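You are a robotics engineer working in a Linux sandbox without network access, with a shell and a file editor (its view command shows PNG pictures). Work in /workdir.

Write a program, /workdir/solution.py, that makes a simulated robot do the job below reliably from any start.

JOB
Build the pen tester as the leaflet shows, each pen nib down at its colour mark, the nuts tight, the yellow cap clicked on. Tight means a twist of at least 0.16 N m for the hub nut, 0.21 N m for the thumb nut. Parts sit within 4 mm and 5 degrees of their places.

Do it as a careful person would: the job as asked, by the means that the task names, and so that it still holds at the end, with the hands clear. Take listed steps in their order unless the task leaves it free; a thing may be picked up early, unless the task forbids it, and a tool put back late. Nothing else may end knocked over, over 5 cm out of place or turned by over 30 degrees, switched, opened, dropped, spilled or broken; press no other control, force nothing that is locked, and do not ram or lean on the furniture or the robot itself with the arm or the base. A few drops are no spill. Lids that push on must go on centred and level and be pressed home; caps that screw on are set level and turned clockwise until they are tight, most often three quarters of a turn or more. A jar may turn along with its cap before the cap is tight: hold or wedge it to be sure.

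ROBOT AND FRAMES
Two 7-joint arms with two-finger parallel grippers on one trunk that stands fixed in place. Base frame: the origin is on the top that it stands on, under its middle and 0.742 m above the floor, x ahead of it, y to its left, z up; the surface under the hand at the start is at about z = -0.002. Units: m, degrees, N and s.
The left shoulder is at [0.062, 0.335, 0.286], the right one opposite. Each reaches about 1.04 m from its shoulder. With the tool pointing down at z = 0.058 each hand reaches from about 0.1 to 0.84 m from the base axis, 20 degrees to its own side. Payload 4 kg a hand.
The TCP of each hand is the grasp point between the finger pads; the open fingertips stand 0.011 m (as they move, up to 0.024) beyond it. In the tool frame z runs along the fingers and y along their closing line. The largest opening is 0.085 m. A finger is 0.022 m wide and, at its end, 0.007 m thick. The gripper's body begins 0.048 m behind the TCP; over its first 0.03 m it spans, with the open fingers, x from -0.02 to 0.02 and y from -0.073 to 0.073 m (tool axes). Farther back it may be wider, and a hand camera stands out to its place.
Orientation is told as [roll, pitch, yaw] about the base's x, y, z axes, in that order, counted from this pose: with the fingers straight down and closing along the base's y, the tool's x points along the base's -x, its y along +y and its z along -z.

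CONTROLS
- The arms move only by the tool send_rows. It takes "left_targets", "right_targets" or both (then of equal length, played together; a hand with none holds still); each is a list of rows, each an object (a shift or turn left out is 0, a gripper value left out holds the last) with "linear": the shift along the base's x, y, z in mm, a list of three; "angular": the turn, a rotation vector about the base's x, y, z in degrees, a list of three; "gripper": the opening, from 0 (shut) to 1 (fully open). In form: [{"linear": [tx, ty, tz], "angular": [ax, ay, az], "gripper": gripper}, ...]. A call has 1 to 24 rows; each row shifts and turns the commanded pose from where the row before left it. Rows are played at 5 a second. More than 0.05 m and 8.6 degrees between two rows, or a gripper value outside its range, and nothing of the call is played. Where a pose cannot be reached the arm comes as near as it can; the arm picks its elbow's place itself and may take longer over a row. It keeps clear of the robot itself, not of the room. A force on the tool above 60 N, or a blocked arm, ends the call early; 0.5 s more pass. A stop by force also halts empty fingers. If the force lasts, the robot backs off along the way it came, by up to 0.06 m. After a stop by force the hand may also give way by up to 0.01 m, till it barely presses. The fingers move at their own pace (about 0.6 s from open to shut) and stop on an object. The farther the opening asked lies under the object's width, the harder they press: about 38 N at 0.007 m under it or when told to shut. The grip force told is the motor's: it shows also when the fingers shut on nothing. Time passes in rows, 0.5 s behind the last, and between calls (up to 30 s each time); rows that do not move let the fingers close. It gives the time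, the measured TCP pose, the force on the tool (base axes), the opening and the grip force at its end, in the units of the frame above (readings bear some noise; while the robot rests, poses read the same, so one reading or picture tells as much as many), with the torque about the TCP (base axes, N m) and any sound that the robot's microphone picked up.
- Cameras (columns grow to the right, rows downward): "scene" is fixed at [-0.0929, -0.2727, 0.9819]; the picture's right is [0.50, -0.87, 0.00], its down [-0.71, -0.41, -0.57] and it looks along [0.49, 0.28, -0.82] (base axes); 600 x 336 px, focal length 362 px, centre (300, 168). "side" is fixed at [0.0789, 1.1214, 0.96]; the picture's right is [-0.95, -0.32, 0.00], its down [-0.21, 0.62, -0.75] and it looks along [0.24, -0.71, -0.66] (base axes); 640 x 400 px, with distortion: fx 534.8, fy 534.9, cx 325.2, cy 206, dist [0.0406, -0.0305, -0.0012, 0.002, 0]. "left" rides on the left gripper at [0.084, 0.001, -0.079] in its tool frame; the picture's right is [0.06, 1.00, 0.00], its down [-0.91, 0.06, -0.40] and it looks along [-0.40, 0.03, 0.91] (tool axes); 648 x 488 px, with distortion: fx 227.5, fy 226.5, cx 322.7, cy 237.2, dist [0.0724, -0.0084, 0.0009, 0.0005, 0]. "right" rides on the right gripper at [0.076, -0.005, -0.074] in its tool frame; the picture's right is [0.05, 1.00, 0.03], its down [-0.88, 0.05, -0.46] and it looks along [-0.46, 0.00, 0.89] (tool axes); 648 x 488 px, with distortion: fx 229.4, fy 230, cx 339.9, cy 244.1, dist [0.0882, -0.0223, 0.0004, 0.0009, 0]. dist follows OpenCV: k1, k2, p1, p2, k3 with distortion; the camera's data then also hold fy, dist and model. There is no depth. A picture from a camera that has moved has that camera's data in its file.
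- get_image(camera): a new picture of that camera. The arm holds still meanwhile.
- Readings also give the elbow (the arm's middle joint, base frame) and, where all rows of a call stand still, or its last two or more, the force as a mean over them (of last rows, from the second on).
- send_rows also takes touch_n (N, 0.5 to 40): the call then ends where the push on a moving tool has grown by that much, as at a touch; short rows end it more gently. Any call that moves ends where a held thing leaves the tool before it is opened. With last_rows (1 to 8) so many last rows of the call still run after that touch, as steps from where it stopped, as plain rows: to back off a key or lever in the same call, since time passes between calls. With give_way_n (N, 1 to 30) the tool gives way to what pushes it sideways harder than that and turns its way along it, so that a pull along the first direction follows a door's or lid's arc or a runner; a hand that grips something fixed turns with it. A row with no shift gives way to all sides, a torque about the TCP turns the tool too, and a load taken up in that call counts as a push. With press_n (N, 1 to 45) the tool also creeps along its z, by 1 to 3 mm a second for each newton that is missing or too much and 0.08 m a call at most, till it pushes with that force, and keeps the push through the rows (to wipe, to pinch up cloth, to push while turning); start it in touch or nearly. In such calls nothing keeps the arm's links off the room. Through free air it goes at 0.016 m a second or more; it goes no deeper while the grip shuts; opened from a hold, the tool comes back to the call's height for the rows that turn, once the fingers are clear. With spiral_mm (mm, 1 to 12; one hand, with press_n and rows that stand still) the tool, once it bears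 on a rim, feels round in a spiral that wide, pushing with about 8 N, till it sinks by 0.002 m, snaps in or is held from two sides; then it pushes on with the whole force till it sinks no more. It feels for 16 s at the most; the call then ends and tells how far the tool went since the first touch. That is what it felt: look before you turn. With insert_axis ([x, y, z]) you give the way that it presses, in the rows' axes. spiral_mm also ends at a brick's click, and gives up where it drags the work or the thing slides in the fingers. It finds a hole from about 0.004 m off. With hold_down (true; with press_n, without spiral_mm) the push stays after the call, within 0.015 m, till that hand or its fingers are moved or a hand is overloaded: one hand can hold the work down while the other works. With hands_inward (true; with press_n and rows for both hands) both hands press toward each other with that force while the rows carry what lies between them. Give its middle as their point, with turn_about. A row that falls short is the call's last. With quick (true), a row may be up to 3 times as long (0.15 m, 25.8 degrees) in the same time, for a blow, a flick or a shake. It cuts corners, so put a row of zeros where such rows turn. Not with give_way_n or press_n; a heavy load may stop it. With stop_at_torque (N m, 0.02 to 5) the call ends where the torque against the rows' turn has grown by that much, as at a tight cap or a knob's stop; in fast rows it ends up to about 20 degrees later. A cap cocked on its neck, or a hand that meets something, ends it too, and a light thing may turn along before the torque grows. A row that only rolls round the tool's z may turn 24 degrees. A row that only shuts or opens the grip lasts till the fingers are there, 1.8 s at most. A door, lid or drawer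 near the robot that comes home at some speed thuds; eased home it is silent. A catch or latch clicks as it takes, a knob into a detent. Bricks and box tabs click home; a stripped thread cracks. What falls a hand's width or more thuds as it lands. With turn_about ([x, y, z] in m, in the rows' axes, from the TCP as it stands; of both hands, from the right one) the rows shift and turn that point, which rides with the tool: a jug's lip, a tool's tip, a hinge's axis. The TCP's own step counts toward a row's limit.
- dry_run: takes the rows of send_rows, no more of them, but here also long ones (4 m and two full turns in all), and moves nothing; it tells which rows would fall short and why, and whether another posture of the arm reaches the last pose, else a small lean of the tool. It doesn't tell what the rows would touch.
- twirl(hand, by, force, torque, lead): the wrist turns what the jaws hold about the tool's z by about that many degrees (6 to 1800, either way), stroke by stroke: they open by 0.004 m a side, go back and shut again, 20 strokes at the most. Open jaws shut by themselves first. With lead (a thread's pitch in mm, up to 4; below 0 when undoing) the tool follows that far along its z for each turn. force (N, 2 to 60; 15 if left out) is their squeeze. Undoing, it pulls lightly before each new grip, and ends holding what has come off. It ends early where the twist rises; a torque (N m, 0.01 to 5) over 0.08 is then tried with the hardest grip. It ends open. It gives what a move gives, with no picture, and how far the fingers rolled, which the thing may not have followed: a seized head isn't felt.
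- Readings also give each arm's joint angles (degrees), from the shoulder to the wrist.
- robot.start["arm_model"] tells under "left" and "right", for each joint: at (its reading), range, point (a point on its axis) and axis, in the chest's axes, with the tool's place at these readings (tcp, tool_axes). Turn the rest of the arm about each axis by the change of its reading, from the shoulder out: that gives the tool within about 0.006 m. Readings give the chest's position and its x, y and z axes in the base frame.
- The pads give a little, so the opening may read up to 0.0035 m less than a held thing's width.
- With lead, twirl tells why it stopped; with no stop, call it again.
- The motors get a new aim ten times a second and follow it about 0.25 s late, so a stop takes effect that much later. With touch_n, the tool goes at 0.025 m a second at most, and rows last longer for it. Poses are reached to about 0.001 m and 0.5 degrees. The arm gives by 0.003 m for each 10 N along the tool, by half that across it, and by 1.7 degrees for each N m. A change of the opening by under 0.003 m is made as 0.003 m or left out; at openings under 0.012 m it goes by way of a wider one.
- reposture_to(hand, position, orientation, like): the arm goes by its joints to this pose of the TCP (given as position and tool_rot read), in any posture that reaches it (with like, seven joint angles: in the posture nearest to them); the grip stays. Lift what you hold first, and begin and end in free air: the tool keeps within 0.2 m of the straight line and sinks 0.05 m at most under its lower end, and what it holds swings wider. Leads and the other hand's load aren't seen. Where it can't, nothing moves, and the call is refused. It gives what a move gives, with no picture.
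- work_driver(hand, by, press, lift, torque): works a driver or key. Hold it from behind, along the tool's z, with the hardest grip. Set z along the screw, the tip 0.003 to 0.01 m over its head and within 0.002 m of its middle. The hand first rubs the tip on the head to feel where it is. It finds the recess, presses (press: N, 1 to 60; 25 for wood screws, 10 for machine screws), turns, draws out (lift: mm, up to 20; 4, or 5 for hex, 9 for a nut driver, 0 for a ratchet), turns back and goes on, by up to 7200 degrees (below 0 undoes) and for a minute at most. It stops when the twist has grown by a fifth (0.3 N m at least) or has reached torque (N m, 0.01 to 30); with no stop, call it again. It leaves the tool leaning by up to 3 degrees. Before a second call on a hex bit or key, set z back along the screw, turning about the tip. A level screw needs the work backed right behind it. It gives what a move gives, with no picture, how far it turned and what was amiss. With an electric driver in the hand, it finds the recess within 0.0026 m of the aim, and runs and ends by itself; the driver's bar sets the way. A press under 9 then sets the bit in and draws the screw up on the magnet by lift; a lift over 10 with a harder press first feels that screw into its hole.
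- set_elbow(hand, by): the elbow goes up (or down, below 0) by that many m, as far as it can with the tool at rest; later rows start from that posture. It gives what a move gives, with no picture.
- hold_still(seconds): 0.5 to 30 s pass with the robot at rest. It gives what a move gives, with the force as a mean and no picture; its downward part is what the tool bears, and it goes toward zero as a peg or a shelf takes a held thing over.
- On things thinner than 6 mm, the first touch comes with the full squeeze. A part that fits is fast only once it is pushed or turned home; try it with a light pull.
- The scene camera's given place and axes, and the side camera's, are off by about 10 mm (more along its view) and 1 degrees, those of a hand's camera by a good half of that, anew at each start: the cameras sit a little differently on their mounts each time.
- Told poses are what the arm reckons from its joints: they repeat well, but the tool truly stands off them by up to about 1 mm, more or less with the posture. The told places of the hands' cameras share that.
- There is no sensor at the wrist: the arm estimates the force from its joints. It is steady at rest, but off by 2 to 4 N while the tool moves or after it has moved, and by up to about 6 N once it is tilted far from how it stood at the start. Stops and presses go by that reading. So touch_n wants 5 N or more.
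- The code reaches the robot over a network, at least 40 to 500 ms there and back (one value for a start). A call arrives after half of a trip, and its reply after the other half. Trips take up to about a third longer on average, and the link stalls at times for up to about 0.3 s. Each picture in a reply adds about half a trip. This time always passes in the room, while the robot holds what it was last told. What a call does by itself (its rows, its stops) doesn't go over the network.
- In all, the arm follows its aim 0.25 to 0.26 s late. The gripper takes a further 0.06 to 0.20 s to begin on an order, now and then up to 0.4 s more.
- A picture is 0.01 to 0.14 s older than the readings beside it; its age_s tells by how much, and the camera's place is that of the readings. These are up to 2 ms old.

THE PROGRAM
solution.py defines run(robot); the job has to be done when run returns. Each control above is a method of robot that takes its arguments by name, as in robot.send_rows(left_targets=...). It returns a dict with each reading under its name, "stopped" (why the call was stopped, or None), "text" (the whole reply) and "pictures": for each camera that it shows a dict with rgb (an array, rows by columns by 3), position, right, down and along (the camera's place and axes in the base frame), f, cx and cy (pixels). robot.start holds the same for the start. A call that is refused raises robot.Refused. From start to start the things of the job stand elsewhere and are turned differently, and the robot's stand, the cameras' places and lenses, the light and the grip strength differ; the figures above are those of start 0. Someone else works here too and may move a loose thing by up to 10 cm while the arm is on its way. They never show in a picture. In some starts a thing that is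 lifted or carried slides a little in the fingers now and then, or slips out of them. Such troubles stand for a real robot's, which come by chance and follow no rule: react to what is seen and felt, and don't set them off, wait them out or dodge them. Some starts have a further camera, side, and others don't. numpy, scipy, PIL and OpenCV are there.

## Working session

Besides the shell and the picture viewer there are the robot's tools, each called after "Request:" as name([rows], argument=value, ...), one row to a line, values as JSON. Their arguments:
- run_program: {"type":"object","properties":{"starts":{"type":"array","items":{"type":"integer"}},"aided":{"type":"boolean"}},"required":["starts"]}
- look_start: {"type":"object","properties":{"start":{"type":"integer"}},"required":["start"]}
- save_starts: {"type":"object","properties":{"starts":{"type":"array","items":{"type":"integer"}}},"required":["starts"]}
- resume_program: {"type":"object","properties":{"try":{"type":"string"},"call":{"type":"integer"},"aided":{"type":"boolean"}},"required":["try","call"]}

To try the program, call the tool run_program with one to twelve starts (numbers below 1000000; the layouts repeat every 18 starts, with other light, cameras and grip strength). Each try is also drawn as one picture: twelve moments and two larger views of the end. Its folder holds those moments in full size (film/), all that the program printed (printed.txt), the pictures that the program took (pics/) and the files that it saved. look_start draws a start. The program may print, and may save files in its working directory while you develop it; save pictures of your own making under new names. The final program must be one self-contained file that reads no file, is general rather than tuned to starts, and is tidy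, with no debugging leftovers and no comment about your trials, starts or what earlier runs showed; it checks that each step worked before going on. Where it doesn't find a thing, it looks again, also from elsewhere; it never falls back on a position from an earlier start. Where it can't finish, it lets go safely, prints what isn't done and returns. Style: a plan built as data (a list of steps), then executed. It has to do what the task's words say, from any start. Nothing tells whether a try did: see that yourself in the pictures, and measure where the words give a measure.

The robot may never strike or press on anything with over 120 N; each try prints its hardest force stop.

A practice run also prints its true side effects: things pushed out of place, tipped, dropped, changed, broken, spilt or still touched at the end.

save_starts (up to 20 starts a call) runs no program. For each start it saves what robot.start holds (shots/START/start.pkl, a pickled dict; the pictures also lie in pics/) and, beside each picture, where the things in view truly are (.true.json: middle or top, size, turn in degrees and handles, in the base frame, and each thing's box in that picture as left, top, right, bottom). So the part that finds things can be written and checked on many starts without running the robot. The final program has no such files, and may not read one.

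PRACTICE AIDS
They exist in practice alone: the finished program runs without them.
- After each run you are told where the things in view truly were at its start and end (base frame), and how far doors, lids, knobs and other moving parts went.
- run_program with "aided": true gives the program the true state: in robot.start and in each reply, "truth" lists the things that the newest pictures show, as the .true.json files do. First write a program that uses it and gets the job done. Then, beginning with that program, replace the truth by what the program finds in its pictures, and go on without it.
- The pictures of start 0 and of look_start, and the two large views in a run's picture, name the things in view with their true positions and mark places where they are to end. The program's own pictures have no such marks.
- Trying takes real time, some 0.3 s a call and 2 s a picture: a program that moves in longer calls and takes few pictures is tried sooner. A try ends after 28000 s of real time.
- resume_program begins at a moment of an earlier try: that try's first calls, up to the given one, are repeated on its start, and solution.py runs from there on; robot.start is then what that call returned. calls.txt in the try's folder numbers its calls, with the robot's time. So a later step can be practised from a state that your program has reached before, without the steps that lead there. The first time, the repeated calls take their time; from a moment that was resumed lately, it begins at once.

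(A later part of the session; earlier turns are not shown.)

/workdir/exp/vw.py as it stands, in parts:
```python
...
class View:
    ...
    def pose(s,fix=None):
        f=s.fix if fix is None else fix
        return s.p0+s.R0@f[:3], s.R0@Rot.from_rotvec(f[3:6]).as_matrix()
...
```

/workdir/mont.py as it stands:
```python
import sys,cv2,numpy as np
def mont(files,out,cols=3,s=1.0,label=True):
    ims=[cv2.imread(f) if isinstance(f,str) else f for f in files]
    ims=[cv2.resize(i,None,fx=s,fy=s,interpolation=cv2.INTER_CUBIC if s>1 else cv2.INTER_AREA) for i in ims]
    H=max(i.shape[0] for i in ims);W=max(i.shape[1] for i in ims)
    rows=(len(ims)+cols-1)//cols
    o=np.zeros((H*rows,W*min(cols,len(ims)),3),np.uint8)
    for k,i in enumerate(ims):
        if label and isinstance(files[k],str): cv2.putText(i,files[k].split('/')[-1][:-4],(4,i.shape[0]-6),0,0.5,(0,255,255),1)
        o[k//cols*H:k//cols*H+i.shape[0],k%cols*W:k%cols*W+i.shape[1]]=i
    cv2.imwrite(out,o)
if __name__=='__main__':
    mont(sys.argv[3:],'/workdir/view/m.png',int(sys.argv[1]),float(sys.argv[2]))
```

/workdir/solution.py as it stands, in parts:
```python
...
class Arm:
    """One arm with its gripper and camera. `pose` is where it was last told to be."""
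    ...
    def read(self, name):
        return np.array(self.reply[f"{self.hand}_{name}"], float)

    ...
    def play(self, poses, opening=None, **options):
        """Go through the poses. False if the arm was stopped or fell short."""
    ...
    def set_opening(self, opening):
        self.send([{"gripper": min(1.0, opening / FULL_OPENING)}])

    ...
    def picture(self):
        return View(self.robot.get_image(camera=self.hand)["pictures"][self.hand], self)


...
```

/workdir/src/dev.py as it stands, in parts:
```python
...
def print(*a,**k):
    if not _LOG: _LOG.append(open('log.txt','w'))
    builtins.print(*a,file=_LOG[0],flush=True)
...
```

```bash
cd /workdir; sed -n '/#28/,$p' runs/008_start3/log.txt | grep -E -v '^(left|right|chest|t:)' | grep -E "^[^ ]|\{|\['" | sed 's/ q\[[^]]*\]//' | cut -c1-520
```

```text
hover tool [-0.0858 -0.1002 -0.2991] [0.0675 0.1258 0.0002] 0.98
err [-0.0405  0.4571 52.8593]
  #30 t70.5 r 12 [  0.    0.  -56.7]  {'touch_n': 8} -> [0.2484, 0.1664, 0.1011] [0.0, 0.2, -32.3] F[0.3, -0.7, -0.1] M0.12 w0.0419 g42.1 ["stopped in row 6 (right hand): the force on the tool changed by as much as was asked; the commanded pose now lies on the row's line, as far along as the tool got"]
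ABOVE [ 0.0595 -0.0429 34.8593]
  #32 t79.6 r 5 [0 0 0]  {'press_n': 10, 'spiral_mm': 4} -> [0.2486, 0.1658, 0.0652] [0.4, 0.1, -32.9] F[0.8, 0.4, -0.3] M0.09 w0.0419 g42.3 ['the right tool went since the first touch: [0.0, -0.0009, 0.0001]', 'stopped in row 5 (right hand): it sank and bears again, or is held from two sides; the commanded pose is now the measured one']
the right tool went since the first touch: [0.0, -0.0009, 0.0001]
stopped in row 5 (right hand): it sank and bears again, or is held from two sides; the commanded pose is now the measured one
ABOVE [ 0.2759 -0.6273 -1.0408]
placed [-0.1072 -0.2687 -0.5797] [-0.0243  0.0321  0.0001] 0.8211398919423422
===== plate call 35
plan 4.253694516317624 left [0.2291 0.5215 0.029  0.     0.    ] [  0.3272   0.256    0.0806 -62.42     0.    ]
pre [ 0.4341 -0.1436  0.0006] [ 0. -0. -0.] 0.4217270215352376
gripped tool [-0.5905  0.0722 -0.3216] [-1.2888 -0.3886 -0.0078] 0.59
width 0.0337 0.034432000000000004
hover tool [0.0612 0.6711 0.4175] [0.4914 0.6179 0.0043] 0.47
err [-0.58    0.1147 52.3533]
  #48 t115.4 l 12 [  0.    0.  -57.7]  {'touch_n': 8} -> [0.3272, 0.2554, 0.0793] [0.2, 0.1, -62.6] F[2.0, -2.9, -4.6] M0.12 w0.0333 g42.4 ["stopped in row 12 (left hand): the force on the tool changed by as much as was asked; the commanded pose now lies on the row's line, as far along as the tool got"]
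ABOVE [ 0.225  -0.9933  0.454 ]
placed [0.2906 0.0716 0.3717] [0.5842 0.3857 0.    ] 0.4368860721588135
===== cap call 51
plan 24.35841704105172 right [  0.4765   0.1916   0.0247 160.       0.    ] [  0.2482   0.1665   0.0919 177.58     0.    ]
pre [-0.941   0.4572 -0.0045] [-0.     -0.      0.0002] 0.9464685122172037
gripped tool [-1.9421 -0.0788  1.77  ] [0.4494 0.736  0.0007] 0.77
width 0.0191 0.019368
hover tool [-1.8516  0.4303  1.9425] [ 0.2632  1.2912 -0.0064] 0.85
err [ 0.4118  0.467  24.2468]
  #65 t151.9 r 6 [  0.    0.  -28.1]  {'touch_n': 8} -> [0.2478, 0.1668, 0.0985] [-0.2, -0.2, 177.5] F[0.3, -0.3, 0.1] M-0.01 w0.0191 g42.5 ["stopped in row 6 (right hand): the force on the tool changed by as much as was asked; the commanded pose now lies on the row's line, as far along as the tool got"]
ABOVE [-0.6891  0.3473  6.7467]
  #66 t153.7 r 5 [0 0 0]  {'press_n': 15} -> [0.2474, 0.1668, 0.0909] [-0.1, 0.0, 177.8] F[-3.2, -5.7, 14.1] M0.2 w0.0191 g42.6 ['heard: snap']
ABOVE [-1.0507  0.3248 -0.8541] ['stopped', 'text', 't', 'left_position', 'left_tool_rot', 'left_wrist_force', 'left_mean force', 'left_moment', 'left_grip_width', 'left_finger_force', 'left_joint angles', 'left_elbow', 'right_position', 'right_tool_rot', 'right_wrist_force', 'right_mean force', 'right_moment', 'right_grip_width', 'right_finger_force', 'right_joint angles', 'right_elbow', "right joints allow a turn about the tool's z of", 'chest position', 'chest axes', 'heard', 'truth', 'pictures']
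  #67 t155.5 r 5 [0 0 0]  {'press_n': 30} -> [0.2482, 0.1668, 0.086] [-0.1, 0.0, 177.9] F[-2.4, -8.6, 25.2] M0.17 w0.0191 g42.6 
ABOVE [-0.2508  0.3245 -5.7541] ['stopped', 'text', 't', 'left_position', 'left_tool_rot', 'left_wrist_force', 'left_mean force', 'left_moment', 'left_grip_width', 'left_finger_force', 'left_joint angles', 'left_elbow', 'right_position', 'right_tool_rot', 'right_wrist_force', 'right_mean force', 'right_moment', 'right_grip_width', 'right_finger_force', 'right_joint angles', 'right_elbow', "right joints allow a turn about the tool's z of", 'chest position', 'chest axes', 'truth', 'pictures']
  #68 t157.2 r 5 [0 0 0]  {'press_n': 45} -> [0.2482, 0.1668, 0.086] [-0.1, 0.0, 177.9] F[-4.6, -15.4, 44.8] M0.18 w0.0191 g42.8 
ABOVE [-0.2508  0.3245 -5.7541] ['stopped', 'text', 't', 'left_position', 'left_tool_rot', 'left_wrist_force', 'left_mean force', 'left_moment', 'left_grip_width', 'left_finger_force', 'left_joint angles', 'left_elbow', 'right_position', 'right_tool_rot', 'right_wrist_force', 'right_mean force', 'right_moment', 'right_grip_width', 'right_finger_force', 'right_joint angles', 'right_elbow', "right joints allow a turn about the tool's z of", 'chest position', 'chest axes', 'truth', 'pictures']
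placed [-0.0327  0.0963  0.5819] [-0.1007 -0.2764  0.0002] 0.6033093134562174
===== hub nut call 72
plan 24.27165792428891 right [ 0.4255 -0.2571  0.023  60.      0.    ] [  0.3272   0.256    0.1005 117.58     0.    ]
pre [ 0.3352 -0.2712 -0.0013] [-0. -0.  0.] 0.5548760890960693
gripped tool [-0.6804 -0.1416  0.5364] [ 0.0919 -0.5665 -0.0002] 0.43
width 0.034 0.0348624
hover tool [-3.447   0.4329  3.0168] [ 0.139   2.3416 -0.0001] 0.57
err [ 0.1352  0.2109 28.2267]
  #85 t186.4 r 7 [  0.    0.  -31.9]  {'touch_n': 8} -> [0.3272, 0.2555, 0.107] [0.0, -0.1, 117.4] F[0.2, -1.3, 1.4] M-0.05 w0.0337 g42.6 ["stopped in row 7 (right hand): the force on the tool changed by as much as was asked; the commanded pose now lies on the row's line, as far along as the tool got"]
ABOVE [-0.2648  0.0109  6.3267]
  #86 t246.7 r twirl   {'by': 1800, 'force': 20, 'torque': 0.3, 'lead': 1.25} -> [0.3272, 0.2558, 0.1038] [0.7, 0.0, 77.4] F[0.3, 0.2, 0.1] M0.04 w0.0505 g0.0 ['fingers rolled: 760.0', 'strokes: 5']
fingers rolled: 760.0
strokes: 5 [-0.0304  0.3738  3.1267]
  #87 t306.9 r twirl   {'by': 1800, 'force': 20, 'torque': 0.3, 'lead': 1.25} -> [0.3268, 0.2561, 0.1014] [-0.4, -0.2, 77.2] F[1.4, 0.1, -0.9] M0.06 w0.0505 g0.1 ['fingers rolled: 720.0', 'strokes: 5']
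fingers rolled: 720.0
strokes: 5 [-0.1813  0.6631  0.728 ]
placed [0.3138 0.1099 1.1976] [-0.5888  0.0463  0.0002] 0.7247450351715088
===== pillar call 91
plan 24.124659608465247 left [  0.288    0.064    0.0727 100.       0.    ] [  0.3329   0.3904   0.1115 157.58     0.    ]
pre [-0.4194 -0.2454 -0.0005] [-0.  0.  0.] 0.8267562389373779
gripped tool [-0.0538 -0.3801 -0.5095] [-0.3474 -0.1286  0.0012] 0.98
width 0.0257 0.025824000000000003
hover tool [-0.727   0.0415  0.4195] [-0.3228 -0.5411  0.0013] 0.91
err [  0.2217  -0.4207 122.7627]
  #107 t356.8 l 24 [   0.     0.  -116.9]  {'touch_n': 8} -> [0.3331, 0.3901, 0.1164] [-0.1, -0.1, 157.3] F[1.0, -0.5, 0.3] M0.09 w0.0257 g42.8 
  #108 t358.2 l 2 [ 0.   0.  -9.7]  {'touch_n': 8} -> [0.3334, 0.3902, 0.1103] [-0.1, -0.1, 157.3] F[0.0, -0.8, 1.7] M0.14 w0.0257 g42.7 ["stopped in row 2 (left hand): the force on the tool changed by as much as was asked; the commanded pose now lies on the row's line, as far along as the tool got"]
ABOVE [ 0.1217 -0.0207 -1.1373]
placed [-0.0186  0.0032 -0.9143] [-0.1168  0.2699  0.0001] 0.8284813563028971
===== pillar call 111
plan 24.64507639009113 right [  0.448    0.015    0.0727 120.       0.    ] [  0.3215   0.1216   0.1115 137.58     0.    ]
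pre [ 0.0141  1.235  -0.0062] [-0.     -0.      0.0002] 0.9775756200154623
gripped tool [ 0.7813  0.0637 -0.9648] [-0.4587 -0.054  -0.0018] 0.94
width 0.0257 0.025824000000000003
hover tool [ 1.3071 -0.2558 -1.5651] [-0.4063 -0.7252 -0.001 ] 0.75
err [ -0.1562   0.1483 122.3575]
  #125 t396.5 r 24 [   0.     0.  -116.9]  {'touch_n': 8} -> [0.3208, 0.1219, 0.1166] [0.0, 0.1, 137.7] F[-1.1, 0.6, -0.9] M0.1 w0.0257 g43.5 
  #126 t398.0 r 2 [ 0.   0.  -9.7]  {'touch_n': 8} -> [0.3209, 0.1221, 0.1105] [0.0, 0.1, 137.6] F[1.8, -0.1, 0.0] M0.07 w0.0257 g42.5 ["stopped in row 2 (right hand): the force on the tool changed by as much as was asked; the commanded pose now lies on the row's line, as far along as the tool got"]
ABOVE [-0.2568  0.1477 -0.9425]
placed [ 0.0767  0.0988 -0.6711] [-0.029   0.2031 -0.    ] 0.8088937600453695
===== bridge call 129
plan 24.22341725150239 right [  0.1689   0.009    0.0197 -94.2      0.    ] [  0.3272   0.256    0.1391 -92.42     0.    ]
pre [-0.5704 -0.3675  0.0503] [-0.     -0.      0.1346] 0.46945975644745097
gripped tool [-0.2256  0.7978  2.3795] [-1.4797  2.5241 -0.4477] 0.42
width 0.0472 0.047344
hover tool [-1.053   0.1161  2.8807] [ 3.2097 -1.5109  0.547 ] 0.31
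err [-0.1735  0.8697 43.9137]
  #140 t422.8 r 10 [  0.    0.  -45.9]  {'touch_n': 8} -> [0.3275, 0.2567, 0.1425] [-0.1, -0.1, -92.5] F[0.4, -0.7, -3.2] M0.06 w0.0472 g42.6 ["stopped in row 10 (right hand): the force on the tool changed by as much as was asked; the commanded pose now lies on the row's line, as far along as the tool got"]
ABOVE [0.269  0.4005 3.9155]
placed [ 0.3112  0.1205 -0.1179] [ 0.0891 -0.8121 -0.125 ] 0.5524723196192406
===== thumb nut call 143
plan 24.307445015360837 left [ 0.2727 -0.1495  0.0233  0.      0.    ] [ 0.3215  0.1216  0.1556 27.58    0.    ]
pre [ 0.1138 -0.5875  0.003 ] [ 0.     -0.     -0.0001] 0.35486586888631183
gripped tool [ 0.1711 -0.1672 -0.5006] [-0.6587 -0.523  -0.0031] 0.32
width 0.0323 0.03228
hover tool [-0.6179 -0.1119  0.4974] [ 0.614  -0.4467  0.0014] 0.34
err [-0.1216  0.158  28.654 ]
  #159 t469.8 l 7 [  0.   0. -33.]  {'touch_n': 8} -> [0.3212, 0.1212, 0.1617] [0.0, 0.1, 27.6] F[1.2, -0.3, 0.8] M0.07 w0.0323 g42.5 ["stopped in row 7 (left hand): the force on the tool changed by as much as was asked; the commanded pose now lies on the row's line, as far along as the tool got"]
ABOVE [-0.1323 -0.3214  5.754 ]
  #160 t534.0 l twirl   {'by': 1800, 'force': 20, 'torque': 0.3, 'lead': 1.25} -> [0.3211, 0.1216, 0.159] [0.8, 0.2, -92.2] F[1.6, -1.1, -0.3] M0.0 w0.0479 g0.1 ['fingers rolled: 840.0', 'strokes: 6']
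fingers rolled: 840.0
strokes: 6 [-0.2457 -0.2167  3.0549]
  #161 t593.9 l twirl   {'by': 1800, 'force': 20, 'torque': 0.3, 'lead': 1.25} -> [0.3215, 0.1214, 0.156] [-0.3, 0.2, -92.3] F[1.0, -1.0, -0.4] M-0.01 w0.0479 g0.1 ['fingers rolled: 720.0', 'strokes: 5']
fingers rolled: 720.0
strokes: 5 [-0.0968 -0.4069  0.0538]
placed [0.1321 0.0205 0.3151] [-0.204  -0.0362 -0.0001] 0.4191935062408447
===== bush call 165
plan 24.23065045527631 left [ 0.306  -0.228   0.0442  0.      0.    ] [ 0.3245  0.1926  0.154  37.58    0.    ]
SETBACK the arm was stopped on its way
[{'name': 'guide bush', 'centre': [0.306, -0.228, 0.015], 'size': [0.032, 0.032, 0.037], 'yaw': 48.0, 'tilt': 0, 'foot_top_z': [-0.004, 0.033]}]
===== bush call 171
plan 24.231330621704007 left [ 0.306 -0.228  0.045  0.     0.   ] [ 0.3245  0.1926  0.154  39.58    0.    ]
SETBACK the arm was stopped on its way
[{'name': 'guide bush', 'centre': [0.306, -0.228, 0.015], 'size': [0.032, 0.032, 0.037], 'yaw': 48.0, 'tilt': 0, 'foot_top_z': [-0.004, 0.033]}]
===== bush call 177
plan 24.231330621704007 left [ 0.306 -0.228  0.045  0.     0.   ] [ 0.3245  0.1926  0.154  39.58    0.    ]
SETBACK the arm was stopped on its way
[{'name': 'guide bush', 'centre': [0.306, -0.228, 0.015], 'size': [0.032, 0.032, 0.037], 'yaw': 48.0, 'tilt': 0, 'foot_top_z': [-0.004, 0.033]}]
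===== bush call 183
plan 24.231330621704007 left [ 0.306 -0.228  0.045  0.     0.   ] [ 0.3245  0.1926  0.154  39.58    0.    ]
SETBACK the arm was stopped on its way
[{'name': 'guide bush', 'centre': [0.306, -0.228, 0.015], 'size': [0.032, 0.032, 0.037], 'yaw': 48.0, 'tilt': 0, 'foot_top_z': [-0.004, 0.033]}]
===== bush call 189
plan 24.231330621704007 left [ 0.306 -0.228  0.045  0.     0.   ] [ 0.3245  0.1926  0.154  39.58    0.    ]
SETBACK the arm was stopped on its way
[{'name': 'guide bush', 'centre': [0.306, -0.228, 0.015], 'size': [0.032, 0.032, 0.037], 'yaw': 48.0, 'tilt': 0, 'foot_top_z': [-0.004, 0.033]}]
===== bush call 195
plan 24.231330621704007 left [ 0.306 -0.228  0.045  0.     0.   ] [ 0.3245  0.1926  0.154  39.58    0.    ]
SETBACK the arm was stopped on its way
[{'name': 'guide bush', 'centre': [0.306, -0.228, 0.015], 'size': [0.032, 0.032, 0.037], 'yaw': 48.0, 'tilt': 0, 'foot_top_z': [-0.004, 0.033]}]
===== bush call 201
plan 24.231330621704007 left [ 0.306 -0.228  0.045  0.     0.   ] [ 0.3245  0.1926  0.154  39.58    0.    ]
SETBACK the arm was stopped on its way
```

```bash
cd /workdir; sed -n '/#160/,/#173/p' runs/008_start3/log.txt | cut -c1-420; cat runs/008_start3/calls.txt | sed -n '160,170p' | cut -c1-200
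```

```text
  #160 t534.0 l twirl   {'by': 1800, 'force': 20, 'torque': 0.3, 'lead': 1.25} -> [0.3211, 0.1216, 0.159] [0.8, 0.2, -92.2] F[1.6, -1.1, -0.3] M0.0 w0.0479 g0.1 q[-14, 48, -88, 119, 53, 70, 175] ['fingers rolled: 840.0', 'strokes: 6']
t: 534.0
left_position: [0.3211, 0.1216, 0.159]
left_tool_rot: [0.8, 0.2, -92.2]
left_wrist_force: [1.6, -1.1, -0.3]
left_mean force: [1.56, -0.98, -0.07]
left_moment: [0.26, 0.45, 0.0]
left_grip_width: 0.0479
left_finger_force: 0.1
left_joint angles: [-13.8, 47.9, -87.8, 118.6, 53.1, 70.1, 175.0]
left_elbow: [0.356, 0.4151, 0.5719]
right_position: [0.1, -0.6197, 0.3303]
right_tool_rot: [-0.1, 0.0, 94.9]
right_wrist_force: [1.4, 0.4, -0.4]
right_mean force: [1.41, 0.39, -0.36]
right_moment: [-0.04, 0.16, 0.06]
right_grip_width: 0.0581
right_finger_force: 0.1
right_joint angles: [-67.6, -2.5, 14.2, 104.7, 0.6, 77.8, -3.5]
right_elbow: [0.048, -0.3169, 0.7059]
chest position: [0.0, -0.0001, 0.2859]
chest axes: [[1.0, 0.0, 0.0], [0.0, 1.0, 0.0], [0.0, 0.0, 1.0]]
fingers rolled: 840.0
strokes: 6 [-0.2457 -0.2167  3.0549]
  #161 t593.9 l twirl   {'by': 1800, 'force': 20, 'torque': 0.3, 'lead': 1.25} -> [0.3215, 0.1214, 0.156] [-0.3, 0.2, -92.3] F[1.0, -1.0, -0.4] M-0.01 w0.0479 g0.1 q[-14, 49, -88, 118, 53, 71, 176] ['fingers rolled: 720.0', 'strokes: 5']
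t: 593.9
left_position: [0.3215, 0.1214, 0.156]
left_tool_rot: [-0.3, 0.2, -92.3]
left_wrist_force: [1.0, -1.0, -0.4]
left_mean force: [0.7, -0.95, -0.27]
left_moment: [0.16, 0.45, -0.01]
left_grip_width: 0.0479
left_finger_force: 0.1
left_joint angles: [-13.7, 49.2, -87.6, 117.9, 53.0, 70.7, 175.6]
left_elbow: [0.363, 0.4152, 0.5661]
right_position: [0.1, -0.6197, 0.3303]
right_tool_rot: [-0.1, 0.0, 94.9]
right_wrist_force: [1.4, 0.4, -0.3]
right_mean force: [1.43, 0.41, -0.25]
right_moment: [-0.05, 0.17, 0.07]
right_grip_width: 0.0581
right_finger_force: 0.0
right_joint angles: [-67.6, -2.5, 14.2, 104.7, 0.6, 77.8, -3.5]
right_elbow: [0.048, -0.3169, 0.7059]
chest position: [0.0, -0.0001, 0.2859]
chest axes: [[1.0, 0.0, 0.0], [0.0, 1.0, 0.0], [0.0, 0.0, 1.0]]
fingers rolled: 720.0
strokes: 5 [-0.0968 -0.4069  0.0538]
  #162 pic left
  #163 t595.5 l 1 [0 0 0] [42.3]  -> [0.3215, 0.1214, 0.1559] [-0.3, 0.2, -92.3] F[0.8, -1.1, -0.2] M0.0 w0.0419 g0.1 q[-14, 49, -88, 118, 53, 71, 176] 
  #164 t597.1 l 4 [ 0.  0. 60.]   -> [0.3215, 0.1219, 0.2159] [0.3, 0.2, -92.3] F[1.6, -1.3, -1.7] M-0.06 w0.0419 g0.1 q[-16, 50, -99, 112, 50, 83, 175] 
  #165 pic left
placed [0.1321 0.0205 0.3151] [-0.204  -0.0362 -0.0001] 0.4191935062408447
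===== bush call 165
plan 24.23065045527631 left [ 0.306  -0.228   0.0442  0.      0.    ] [ 0.3245  0.1926  0.154  37.58    0.    ]
  #166 t598.7 l 1 [0 0 0] [48.3]  -> [0.3218, 0.1217, 0.2161] [0.3, 0.3, -92.3] F[1.1, -1.5, -1.6] M-0.03 w0.0479 g0.0 q[-16, 50, -99, 112, 50, 83, 175] 
  #167 t600.6 l 24 [  20.1 -229.5  -82.4]   -> [0.3302, 0.0946, 0.2047] [0.2, 0.4, -116.1] F[0.7, 0.7, 0.3] M0.03 w0.0479 g0.2 q[2, 80, -124, 110, 67, 118, 175] 
SETBACK the arm was stopped on its way
  #168 t601.8 l 7 [  0.   0. 100.] [85.0]  -> [0.3283, 0.094, 0.2189] [0.3, 0.4, -116.1] F[1.7, -0.9, -3.0] M0.02 w0.0851 g0.2 q[2, 78, -125, 109, 65, 118, 175] 
  #169 pic scene
  #170 pic side
  #171 pic left
[{'name': 'guide bush', 'centre': [0.306, -0.228, 0.015], 'size': [0.032, 0.032, 0.037], 'yaw': 48.0, 'tilt': 0, 'foot_top_z': [-0.004, 0.033]}]
===== bush call 171
plan 24.231330621704007 left [ 0.306 -0.228  0.045  0.     0.   ] [ 0.3245  0.1926  0.154  39.58    0.    ]
  #172 t604.6 l 1 [0 0 0] [48.3]  -> [0.3283, 0.094, 0.2187] [0.3, 0.4, -116.1] F[1.8, -0.8, -2.8] M0.03 w0.0479 g0.0 q[2, 78, -125, 109, 65, 118, 175] 
  #173 t605.8 l 24 [   5.8 -234.7  -92. ]   -> [0.3283, 0.094, 0.2187] [0.3, 0.4, -116.1] F[1.7, -0.7, -2.7] M0.03 w0.0479 g0.1 q[2, 78, -125, 109, 65, 118, 175] 
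160 534.0 s twirl
161 593.9 s twirl
162 594.2 s get_image
163 595.5 s send_rows
164 597.1 s send_rows
165 597.3 s get_image
166 598.7 s send_rows
167 600.6 s send_rows
168 601.8 s send_rows
169 602.2 s get_image
170 602.6 s get_image
```

View /workdir/runs/008_start3/film.png

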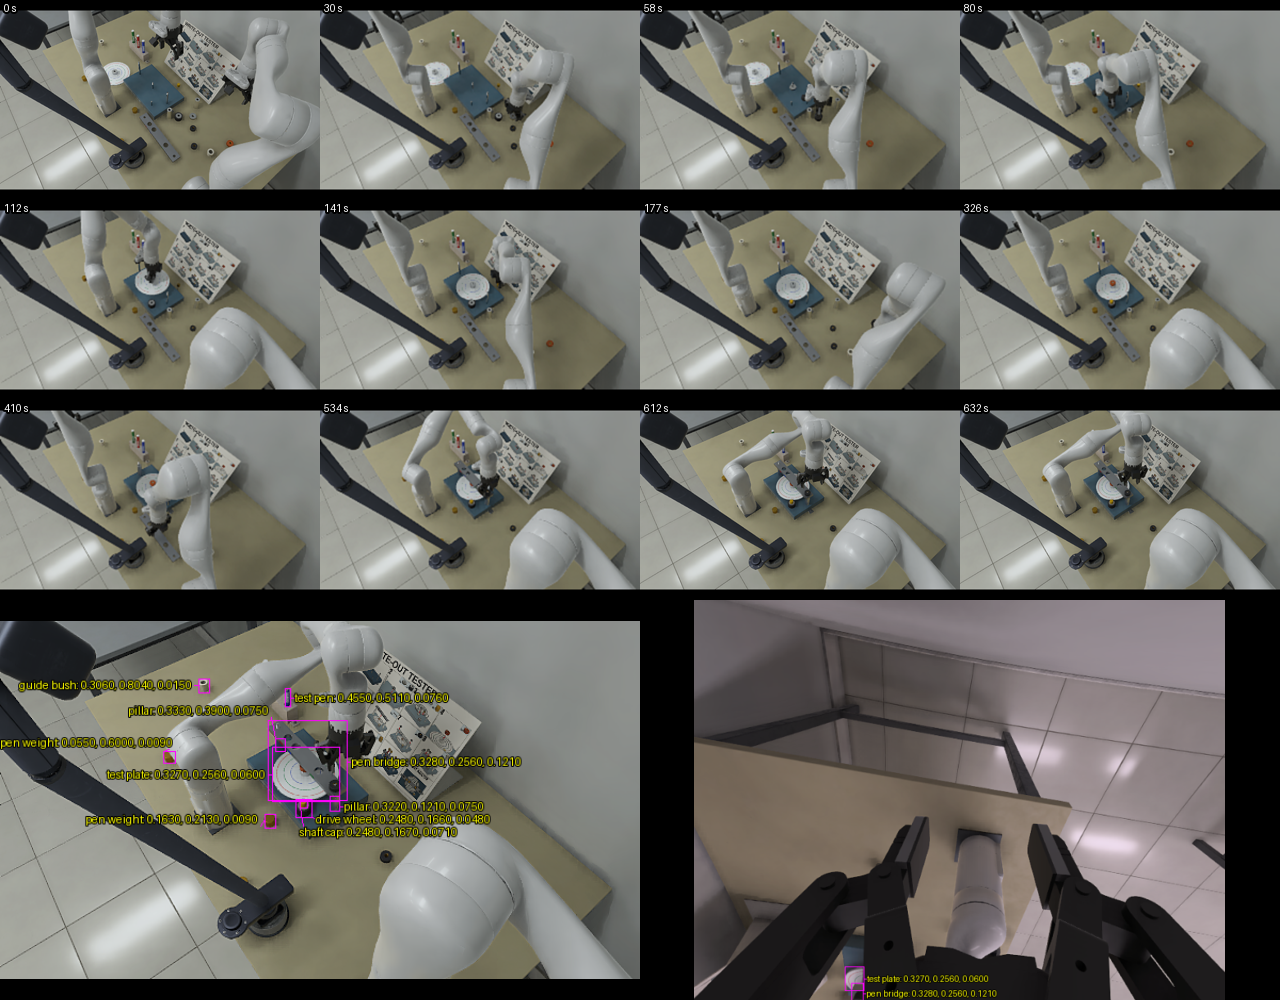

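```bash
cd /workdir; cat > exp/e7.py <<'E'
def run(robot):
    arm=Arm(robot,'right'); print(arm.pose,arm.read('joint angles'))
    def turn(by,dz,step,**o):
        n=math.ceil(abs(by)/step); P=arm.pose+np.linspace(0,1,n+1)[1:,None]*np.array([0,0,dz,by,0]); return arm.play(P,**o)
    def st(n): print(n,np.round(arm.read('tool_rot')[2],1),arm.position,arm.read('wrist_force'),arm.read('moment'),arm.opening,arm.read('joint angles').round(),arm.reply.get('heard'),arm.reply['stopped'],arm.reply['t'])
    arm.pose[4]=0
    y0=arm.pose[3]
    arm.set_opening(.043); arm.picture(); turn(230,0,10); st('back')
    for k in range(12):
        arm.set_opening(0); ok=turn(-240,-.00125*240/360,10,stop_at_torque=.25); st('fwd')
        if not ok: break
        arm.set_opening(.043); arm.picture(); turn(240,0,10); st('back')
    arm.picture()
    for k in range(25):
        turn(-3,0,1.5); st('fine')
    arm.picture(); arm.set_opening(.043); st('open')
E
cat src/[0-9]*.py exp/e7.py src/dev.py > solution.py; grep '#85' runs/008_start3/log.txt
```

```text
  #85 t186.4 r 7 [  0.    0.  -31.9]  {'touch_n': 8} -> [0.3272, 0.2555, 0.107] [0.0, -0.1, 117.4] F[0.2, -1.3, 1.4] M-0.05 w0.0337 g42.6 q[61, 56, -11, 54, 9, 70, -133] ["stopped in row 7 (right hand): the force on the tool changed by as much as was asked; the commanded pose now lies on the row's line, as far along as the tool got"]
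```

Request:
resume_program(try="008_start3", call=85, aided=true)

```text
start 3: the program ran to its end; ended at 335 s after 68 calls; force stops 0; side effects: the hand isn't clear of tester hub nut; picture: runs/009_start3/film.png
truly, at the start (base frame, m): drive wheel middle [0.324, 0.025, 0.01], turned -153.0 degrees; thrust bearing middle [0.39, -0.021, 0.003], turned -128.0 degrees; test plate middle [0.229, 0.521, 0.009], turned 43.0 degrees; pillar middle [0.448, 0.015, 0.037], turned 69.0 degrees; pillar middle [0.288, 0.063, 0.037], turned 157.0 degrees; pen bridge middle [0.168, 0.008, 0.003], turned -94.0 degrees; guide bush middle [0.497, 0.674, 0.015], turned -78.0 degrees; test pen middle [0.458, 0.57, 0.076], turned -92.0 degrees; pen weight middle [0.163, 0.213, 0.009], turned 79.0 degrees; guide bush middle [0.306, 0.804, 0.015], turned -106.0 degrees; test pen middle [0.455, 0.511, 0.076], turned -92.0 degrees; pen weight middle [-0.002, 0.104, 0.009], turned 150.0 degrees; guide bush middle [0.306, -0.228, 0.015], turned 48.0 degrees; test pen middle [0.46, 0.629, 0.076], turned -92.0 degrees; pen weight middle [0.055, 0.6, 0.009], turned 101.0 degrees; shaft cap middle [0.476, 0.191, 0.005], turned 130.0 degrees
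truly, at the end (base frame, m): drive wheel middle [0.248, 0.166, 0.048], turned -136.0 degrees; thrust bearing middle [0.328, 0.256, 0.041], turned -111.0 degrees; test plate middle [0.327, 0.256, 0.06], turned -18.0 degrees; pillar middle [0.448, 0.015, 0.037], turned 69.0 degrees; pillar middle [0.288, 0.063, 0.037], turned 157.0 degrees; pen bridge middle [0.168, 0.008, 0.003], turned -94.0 degrees; guide bush middle [0.497, 0.674, 0.015], turned -78.0 degrees; test pen middle [0.458, 0.57, 0.076], turned -92.0 degrees; pen weight middle [0.163, 0.213, 0.009], turned 79.0 degrees; guide bush middle [0.306, 0.804, 0.015], turned -106.0 degrees; test pen middle [0.455, 0.511, 0.076], turned -92.0 degrees; pen weight middle [-0.002, 0.104, 0.009], turned 150.0 degrees; guide bush middle [0.306, -0.228, 0.015], turned 48.0 degrees; test pen middle [0.46, 0.629, 0.076], turned -92.0 degrees; pen weight middle [0.055, 0.6, 0.009], turned 101.0 degrees; shaft cap middle [0.248, 0.167, 0.071], turned 146.0 degrees
real 120 cpu 0
```

```bash
cd /workdir; d=$(ls -d runs/* | tail -1); echo $d; grep -v '^  #' $d/log.txt | cut -c1-250
```

```text
runs/009_start3
[  0.3272   0.2553   0.1069 117.4     -0.1   ] [  61.2   56.3  -10.6   53.8    9.3   70.5 -132.9]
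back -12.2 [0.328  0.2555 0.1067] [ 0.  -0.2  0.1] [0.12 0.01 0.03] 0.0436 [ 48.  65. -54.  53.  48.  80.  80.] None None 193.6
fwd 107.5 [0.3268 0.2567 0.1063] [-0.7  2.2 -0.8] [0.04 0.18 0.04] 0.034 [  62.   56.   -8.   54.    8.   70. -142.] None None 201.1
back -12.3 [0.3271 0.2554 0.1066] [0.6 0.  0.4] [ 0.04 -0.03  0.13] 0.0429 [ 47.  65. -54.  53.  49.  80.  79.] None None 208.6
fwd 107.5 [0.3268 0.2562 0.1059] [0.  1.2 0.6] [0.36 0.11 0.14] 0.0337 [  62.   56.   -9.   54.    8.   70. -142.] None None 216.0
back -12.2 [0.3271 0.2551 0.1065] [ 1.6 -0.9 -1. ] [0.36 0.21 0.05] 0.0436 [ 48.  65. -54.  53.  48.  80.  80.] None None 223.2
fwd 107.3 [0.3269 0.2564 0.1059] [-0.2  2.  -0.2] [ 0.01  0.1  -0.04] 0.0337 [  62.   56.   -8.   54.    7.   70. -142.] None None 230.2
back -12.3 [0.3277 0.2553 0.1066] [ 0.7 -2.6  0.1] [0.41 0.02 0.01] 0.0436 [ 48.  65. -54.  52.  48.  80.  80.] None None 237.3
fwd 107.4 [0.3269 0.2565 0.1061] [-1.4  2.7  0.3] [ 0.06 -0.11  0.06] 0.0337 [  62.   56.   -9.   54.    8.   70. -142.] None None 244.8
back -12.2 [0.3275 0.2552 0.1069] [1.2 0.8 0.3] [-0.13  0.18  0.12] 0.0436 [ 47.  65. -54.  53.  48.  80.  79.] None None 251.9
fwd 107.3 [0.3267 0.2565 0.1061] [ 0.2  3.6 -0.7] [0.21 0.04 0.08] 0.0337 [  62.   56.  -10.   54.    9.   70. -143.] None None 259.2
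back -12.3 [0.3273 0.2553 0.1069] [ 1.3  0.7 -0.1] [-0.03  0.16  0.05] 0.0432 [ 47.  66. -55.  53.  49.  80.  79.] None None 266.4
fwd 107.5 [0.3267 0.2561 0.1062] [-2.1  0.8 -0.8] [ 0.22 -0.13  0.04] 0.0333 [  62.   56.   -8.   54.    7.   70. -142.] None None 273.8
back -12.3 [0.3271 0.2551 0.1067] [-0.2 -0.4  0.3] [ 0.11 -0.06  0.03] 0.0432 [ 47.  66. -55.  53.  49.  80.  79.] None None 281.0
fwd 107.5 [0.3268 0.2566 0.1062] [-0.9  2.3  0. ] [ 0.16 -0.04  0.04] 0.0333 [  62.   56.  -10.   54.    9.   70. -143.] None None 290.5
back -12.2 [0.3274 0.2552 0.1069] [-0.4 -0.9 -0.1] [ 0.23 -0.11 -0.01] 0.0432 [ 47.  65. -54.  53.  49.  80.  79.] None None 297.6
fwd -132.7 [0.3266 0.2557 0.1066] [-1.3 -0.5 -1.3] [ 0.35 -0.08 -0.3 ] 0.0333 [ 53.  60. -33.  53.  30.  74. -33.] None stopped in row 13 (right hand): the torque grew by the amount asked; the commanded pose is now the measured one 303.0
fine -134.5 [0.3266 0.2557 0.1066] [ 0.3  0.8 -0.8] [-0.01 -0.01  0.25] 0.0333 [ 53.  60. -33.  53.  29.  74. -35.] None None 304.6
fine -137.6 [0.3266 0.2558 0.1066] [ 1.1 -0.2 -0.2] [0.15 0.02 0.4 ] 0.0333 [ 54.  60. -32.  53.  29.  74. -38.] None None 305.7
fine -140.7 [0.3265 0.2558 0.1065] [ 1.1 -0.9  0.3] [0.17 0.06 0.36] 0.0333 [ 54.  59. -32.  53.  28.  73. -40.] None None 306.9
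fine -143.1 [0.3264 0.2557 0.1065] [ 0.  -1.4  0. ] [ 0.08 -0.08  0.67] 0.0337 [ 54.  59. -31.  53.  28.  73. -43.] None None 308.1
fine -145.5 [0.3262 0.2556 0.1065] [ 0.1 -0.8  0.7] [ 0.19 -0.28  0.8 ] 0.0337 [ 54.  59. -30.  53.  27.  73. -45.] None None 309.3
fine -149.1 [0.3261 0.2557 0.1065] [ 0.1 -3.6 -0.5] [0.17 0.13 0.65] 0.034 [ 54.  59. -30.  53.  26.  73. -48.] None None 310.4
fine -152.3 [0.3264 0.2558 0.1064] [ 0.1 -1.   0.4] [ 0.08 -0.03  0.59] 0.0343 [ 55.  59. -29.  53.  26.  73. -51.] None None 311.6
fine -155.2 [0.3261 0.2557 0.1064] [ 0.6 -0.1  0.1] [ 0.01 -0.03  0.56] 0.0343 [ 55.  59. -28.  53.  25.  73. -54.] None None 312.8
fine -158.5 [0.3261 0.2558 0.1064] [ 0.8  0.4 -1.4] [0.13 0.01 0.46] 0.0343 [ 55.  59. -28.  53.  24.  73. -56.] None None 313.9
fine -161.5 [0.3258 0.2556 0.1063] [-1.   3.1 -0.7] [-0.13  0.04  0.39] 0.0343 [ 55.  59. -27.  53.  24.  73. -59.] None None 315.1
fine -164.5 [0.3261 0.2556 0.1063] [-0.6  1.9 -0.2] [0.16 0.07 0.32] 0.034 [ 55.  58. -26.  54.  23.  72. -62.] None None 316.3
fine -167.8 [0.3267 0.2558 0.1064] [ 0.  -0.5  0.3] [0.25 0.07 0.2 ] 0.0337 [ 56.  58. -26.  54.  23.  72. -65.] None None 317.6
fine -170.4 [0.3265 0.2558 0.1064] [ 1.2 -1.   1.2] [0.15 0.15 0.38] 0.0333 [ 56.  58. -25.  54.  22.  72. -67.] None None 318.8
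fine -173.0 [0.3259 0.2557 0.1062] [ 1.2 -1.   1.2] [0.09 0.12 0.55] 0.0337 [ 56.  58. -24.  54.  22.  72. -70.] None None 320.0
fine -175.7 [0.326  0.2558 0.1062] [-0.9  1.3  0.3] [0.27 0.12 0.83] 0.0337 [ 56.  58. -24.  54.  21.  72. -72.] None None 321.1
fine -179.0 [0.3269 0.2559 0.1063] [1.8 0.6 0. ] [0.18 0.2  0.72] 0.034 [ 57.  58. -23.  54.  20.  72. -75.] None None 322.3
fine 178.0 [0.3264 0.2559 0.1062] [-0.1  1.1  0.2] [ 0.02 -0.11  0.58] 0.0343 [ 57.  58. -22.  54.  20.  71. -78.] None None 323.5
fine 175.0 [0.3264 0.256  0.1062] [ 0.8 -0.1  0.1] [0.08 0.   0.63] 0.0343 [ 57.  58. -22.  54.  19.  71. -81.] None None 324.7
fine 171.7 [0.3261 0.2561 0.1062] [ 0.6 -1.2 -1.2] [0.22 0.06 0.3 ] 0.0343 [ 58.  57. -21.  54.  19.  71. -84.] None None 325.9
fine 168.3 [0.3265 0.2561 0.1062] [-0.4 -1.1 -0.3] [ 0.17 -0.08  0.31] 0.0343 [ 57.  58. -22.  54.  20.  71. -87.] None None 327.0
fine 165.4 [0.3262 0.2561 0.1062] [ 1.5  2.5 -0.1] [ 0.09 -0.01  0.28] 0.034 [ 57.  57. -21.  54.  19.  71. -90.] None None 328.2
fine 162.1 [0.3271 0.256  0.1064] [0.5 0.5 1. ] [ 0.03 -0.04  0.09] 0.0337 [ 58.  58. -20.  54.  18.  71. -93.] None None 329.4
fine 159.7 [0.3263 0.2562 0.1063] [ 0.6  1.  -0.8] [0.1  0.04 0.37] 0.0333 [ 58.  57. -20.  54.  18.  71. -95.] None None 330.6
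fine 156.9 [0.3268 0.256  0.1062] [ 2.8  2.7 -0.7] [-0.06  0.29  0.59] 0.0337 [ 58.  57. -19.  54.  17.  71. -98.] None None 331.8
fine 154.5 [0.3265 0.2561 0.1062] [1.9 1.  0.1] [0.01 0.05 0.76] 0.0337 [  58.   57.  -19.   54.   17.   71. -100.] None None 332.9
open 152.9 [0.3268 0.2562 0.1073] [ 1.5 -1.   0.2] [0.04 0.14 0.  ] 0.0436 [  58.   57.  -18.   54.   16.   71. -101.] None None 334.7
```

```bash
cd /workdir; d=$(ls -d runs/* | tail -1); grep '^  #' $d/log.txt | sed -n '1,16p;66,70p' | cut -c1-200; python3 - <<'E'
from lib import *
import cv2
f=sorted(glob.glob('runs/009_start3/pics/*right.png'))[-10:]
mont([cv2.imread(x)[190:350,260:440] for x in f],'view/m.png',5,2)
E
```

```text
  #1 t187.8 r 1 [0 0 0] [43.0]  -> [0.3272, 0.2553, 0.1068] [0.0, 0.0, 117.4] F[0.1, -1.2, 1.0] M-0.04 w0.0436 g0.0 q[61, 56, -11, 54, 9, 70, -133] 
  #2 pic right
  #3 t193.6 r 23 [0. 0. 0.]   -> [0.328, 0.2555, 0.1067] [0.0, 0.0, -12.2] F[0.0, -0.2, 0.1] M0.03 w0.0436 g0.0 q[48, 65, -54, 53, 48, 80, 80] 
  #4 t195.5 r 1 [0 0 0] [0.0]  -> [0.3277, 0.2559, 0.1071] [0.0, 0.0, -12.3] F[-0.8, -0.4, 0.6] M0.11 w0.034 g42.6 q[48, 65, -54, 52, 48, 80, 80] 
  #5 t201.1 r 24 [ 0.   0.  -0.8]  {'stop_at_torque': 0.25} -> [0.3268, 0.2567, 0.1063] [-0.1, -0.1, 107.5] F[-0.7, 2.2, -0.8] M0.04 w0.034 g42.5 q[62, 56, -8, 54, 8, 70, -142] 
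  #6 t202.6 r 1 [0 0 0] [43.0]  -> [0.3276, 0.2556, 0.1072] [-0.1, -0.1, 107.4] F[0.0, -0.1, -0.4] M0.06 w0.0429 g0.1 q[62, 56, -8, 54, 8, 70, -142] 
  #7 pic right
  #8 t208.6 r 24 [0. 0. 0.]   -> [0.3271, 0.2554, 0.1066] [0.1, 0.0, -12.3] F[0.6, 0.0, 0.4] M0.13 w0.0429 g0.0 q[47, 65, -54, 53, 49, 80, 79] 
  #9 t210.5 r 1 [0 0 0] [0.0]  -> [0.3274, 0.2557, 0.1069] [0.1, 0.0, -12.5] F[0.5, 0.2, 0.3] M0.0 w0.034 g42.5 q[47, 65, -54, 53, 49, 80, 79] 
  #10 t216.0 r 24 [ 0.   0.  -0.8]  {'stop_at_torque': 0.25} -> [0.3268, 0.2562, 0.1059] [0.1, -0.1, 107.5] F[0.0, 1.2, 0.6] M0.14 w0.0337 g41.9 q[62, 56, -9, 54, 8, 70, -142] 
  #11 t217.2 r 1 [0 0 0] [43.0]  -> [0.3277, 0.2557, 0.1072] [0.1, -0.1, 107.5] F[1.5, -0.6, -0.8] M0.02 w0.0436 g0.1 q[62, 56, -9, 54, 8, 71, -142] 
  #12 pic right
  #13 t223.2 r 24 [0. 0. 0.]   -> [0.3271, 0.2551, 0.1065] [0.0, -0.1, -12.2] F[1.6, -0.9, -1.0] M0.05 w0.0436 g0.1 q[48, 65, -54, 53, 48, 80, 80] 
  #14 t224.6 r 1 [0 0 0] [0.0]  -> [0.3273, 0.2556, 0.1068] [0.1, -0.1, -12.3] F[2.2, 1.3, -0.6] M0.11 w0.0337 g43.0 q[48, 65, -54, 53, 48, 80, 79] 
  #15 t230.2 r 24 [ 0.   0.  -0.8]  {'stop_at_torque': 0.25} -> [0.3269, 0.2564, 0.1059] [-0.1, 0.0, 107.3] F[-0.2, 2.0, -0.2] M-0.04 w0.0337 g42.6 q[62, 56, -8, 54, 7, 70, -142] 
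  #16 t231.3 r 1 [0 0 0] [43.0]  -> [0.3277, 0.2557, 0.1071] [-0.1, -0.1, 107.8] F[0.3, -1.1, -0.4] M-0.03 w0.0436 g0.0 q[62, 56, -8, 54, 7, 70, -141] 
  #66 t332.9 r 2 [0. 0. 0.]   -> [0.3265, 0.2561, 0.1062] [-0.1, 0.1, 154.5] F[1.9, 1.0, 0.1] M0.76 w0.0337 g42.7 q[58, 57, -19, 54, 17, 71, -100] 
  #67 pic right
  #68 t334.7 r 1 [0 0 0] [43.0]  -> [0.3268, 0.2562, 0.1073] [-0.2, 0.1, 152.9] F[1.5, -1.0, 0.2] M0.0 w0.0436 g0.0 q[58, 57, -18, 54, 16, 71, -101] 
```

View /workdir/view/m.png

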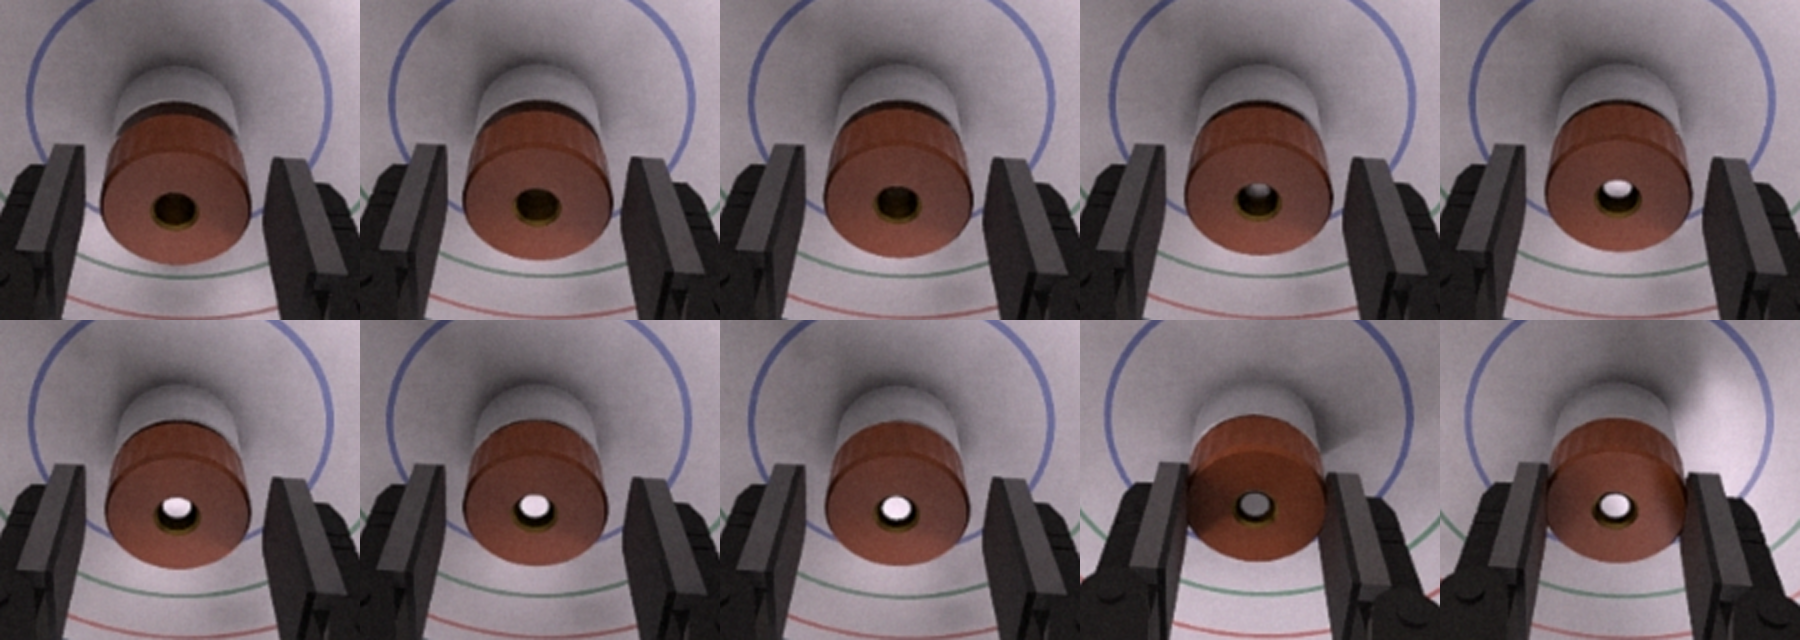

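```bash
cd /workdir; cat > t.py <<'E'
from lib import *
L=pickle.load(open('runs/008_start3/log.pkl','rb'))[:165]
prev=L[0][2]; R=[]
for n,k,r in L[1:]:
    if n=='get_image': continue
    if n=='send_rows' and not r['stopped'] and len(k)==1:
        h=list(k)[0].split('_')[0]; rows=np.array([x.get('linear',[0,0,0]) for x in k[h+'_targets']])
        d=(np.array(r[h+'_position'])-prev[h+'_position'])*1000
        if len(rows)>8: R+=list(zip(d-rows.sum(0),(rows.round(1)-rows).sum(0)))
    prev=r
R=np.array(R); print(R.std(0),np.corrcoef(R.T)[0,1],len(R))
E
python3 t.py
```

```text
[0.5746 0.2508] 0.4901498156339171 108
```

```bash
cd /workdir; cat > t.py <<'E'
from lib import *
L=pickle.load(open('runs/008_start3/log.pkl','rb'))[:165]
for dec in (0,1,2):
  prev=L[0][2]; R=[]
  for n,k,r in L[1:]:
    if n=='get_image': continue
    if n=='send_rows' and not r['stopped'] and len(k)==1:
        h=list(k)[0].split('_')[0]; rows=np.array([x.get('angular',[0,0,0]) for x in k[h+'_targets']])
        E=lambda r:Rotation.from_euler('xyz',r[h+'_tool_rot'],degrees=True)
        def comp(rows):
            o=E(prev)
            for x in rows: o=Rotation.from_rotvec(x,degrees=True)*o
            return o
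        if len(rows)>8: R+=list(zip((E(r)*comp(rows).inv()).as_rotvec(degrees=True),(comp(rows.round(dec))*comp(rows).inv()).as_rotvec(degrees=True)))
    prev=r
  R=np.array(R); print(dec,R.std(0),np.corrcoef(R.T)[0,1],len(R))
E
python3 t.py
```

```text
0 [0.1928 3.0547] -0.0025693752373652794 108
1 [0.1928 0.2745] -0.04312834792677142 108
2 [0.1928 0.035 ] 0.16875876975153825 108
```

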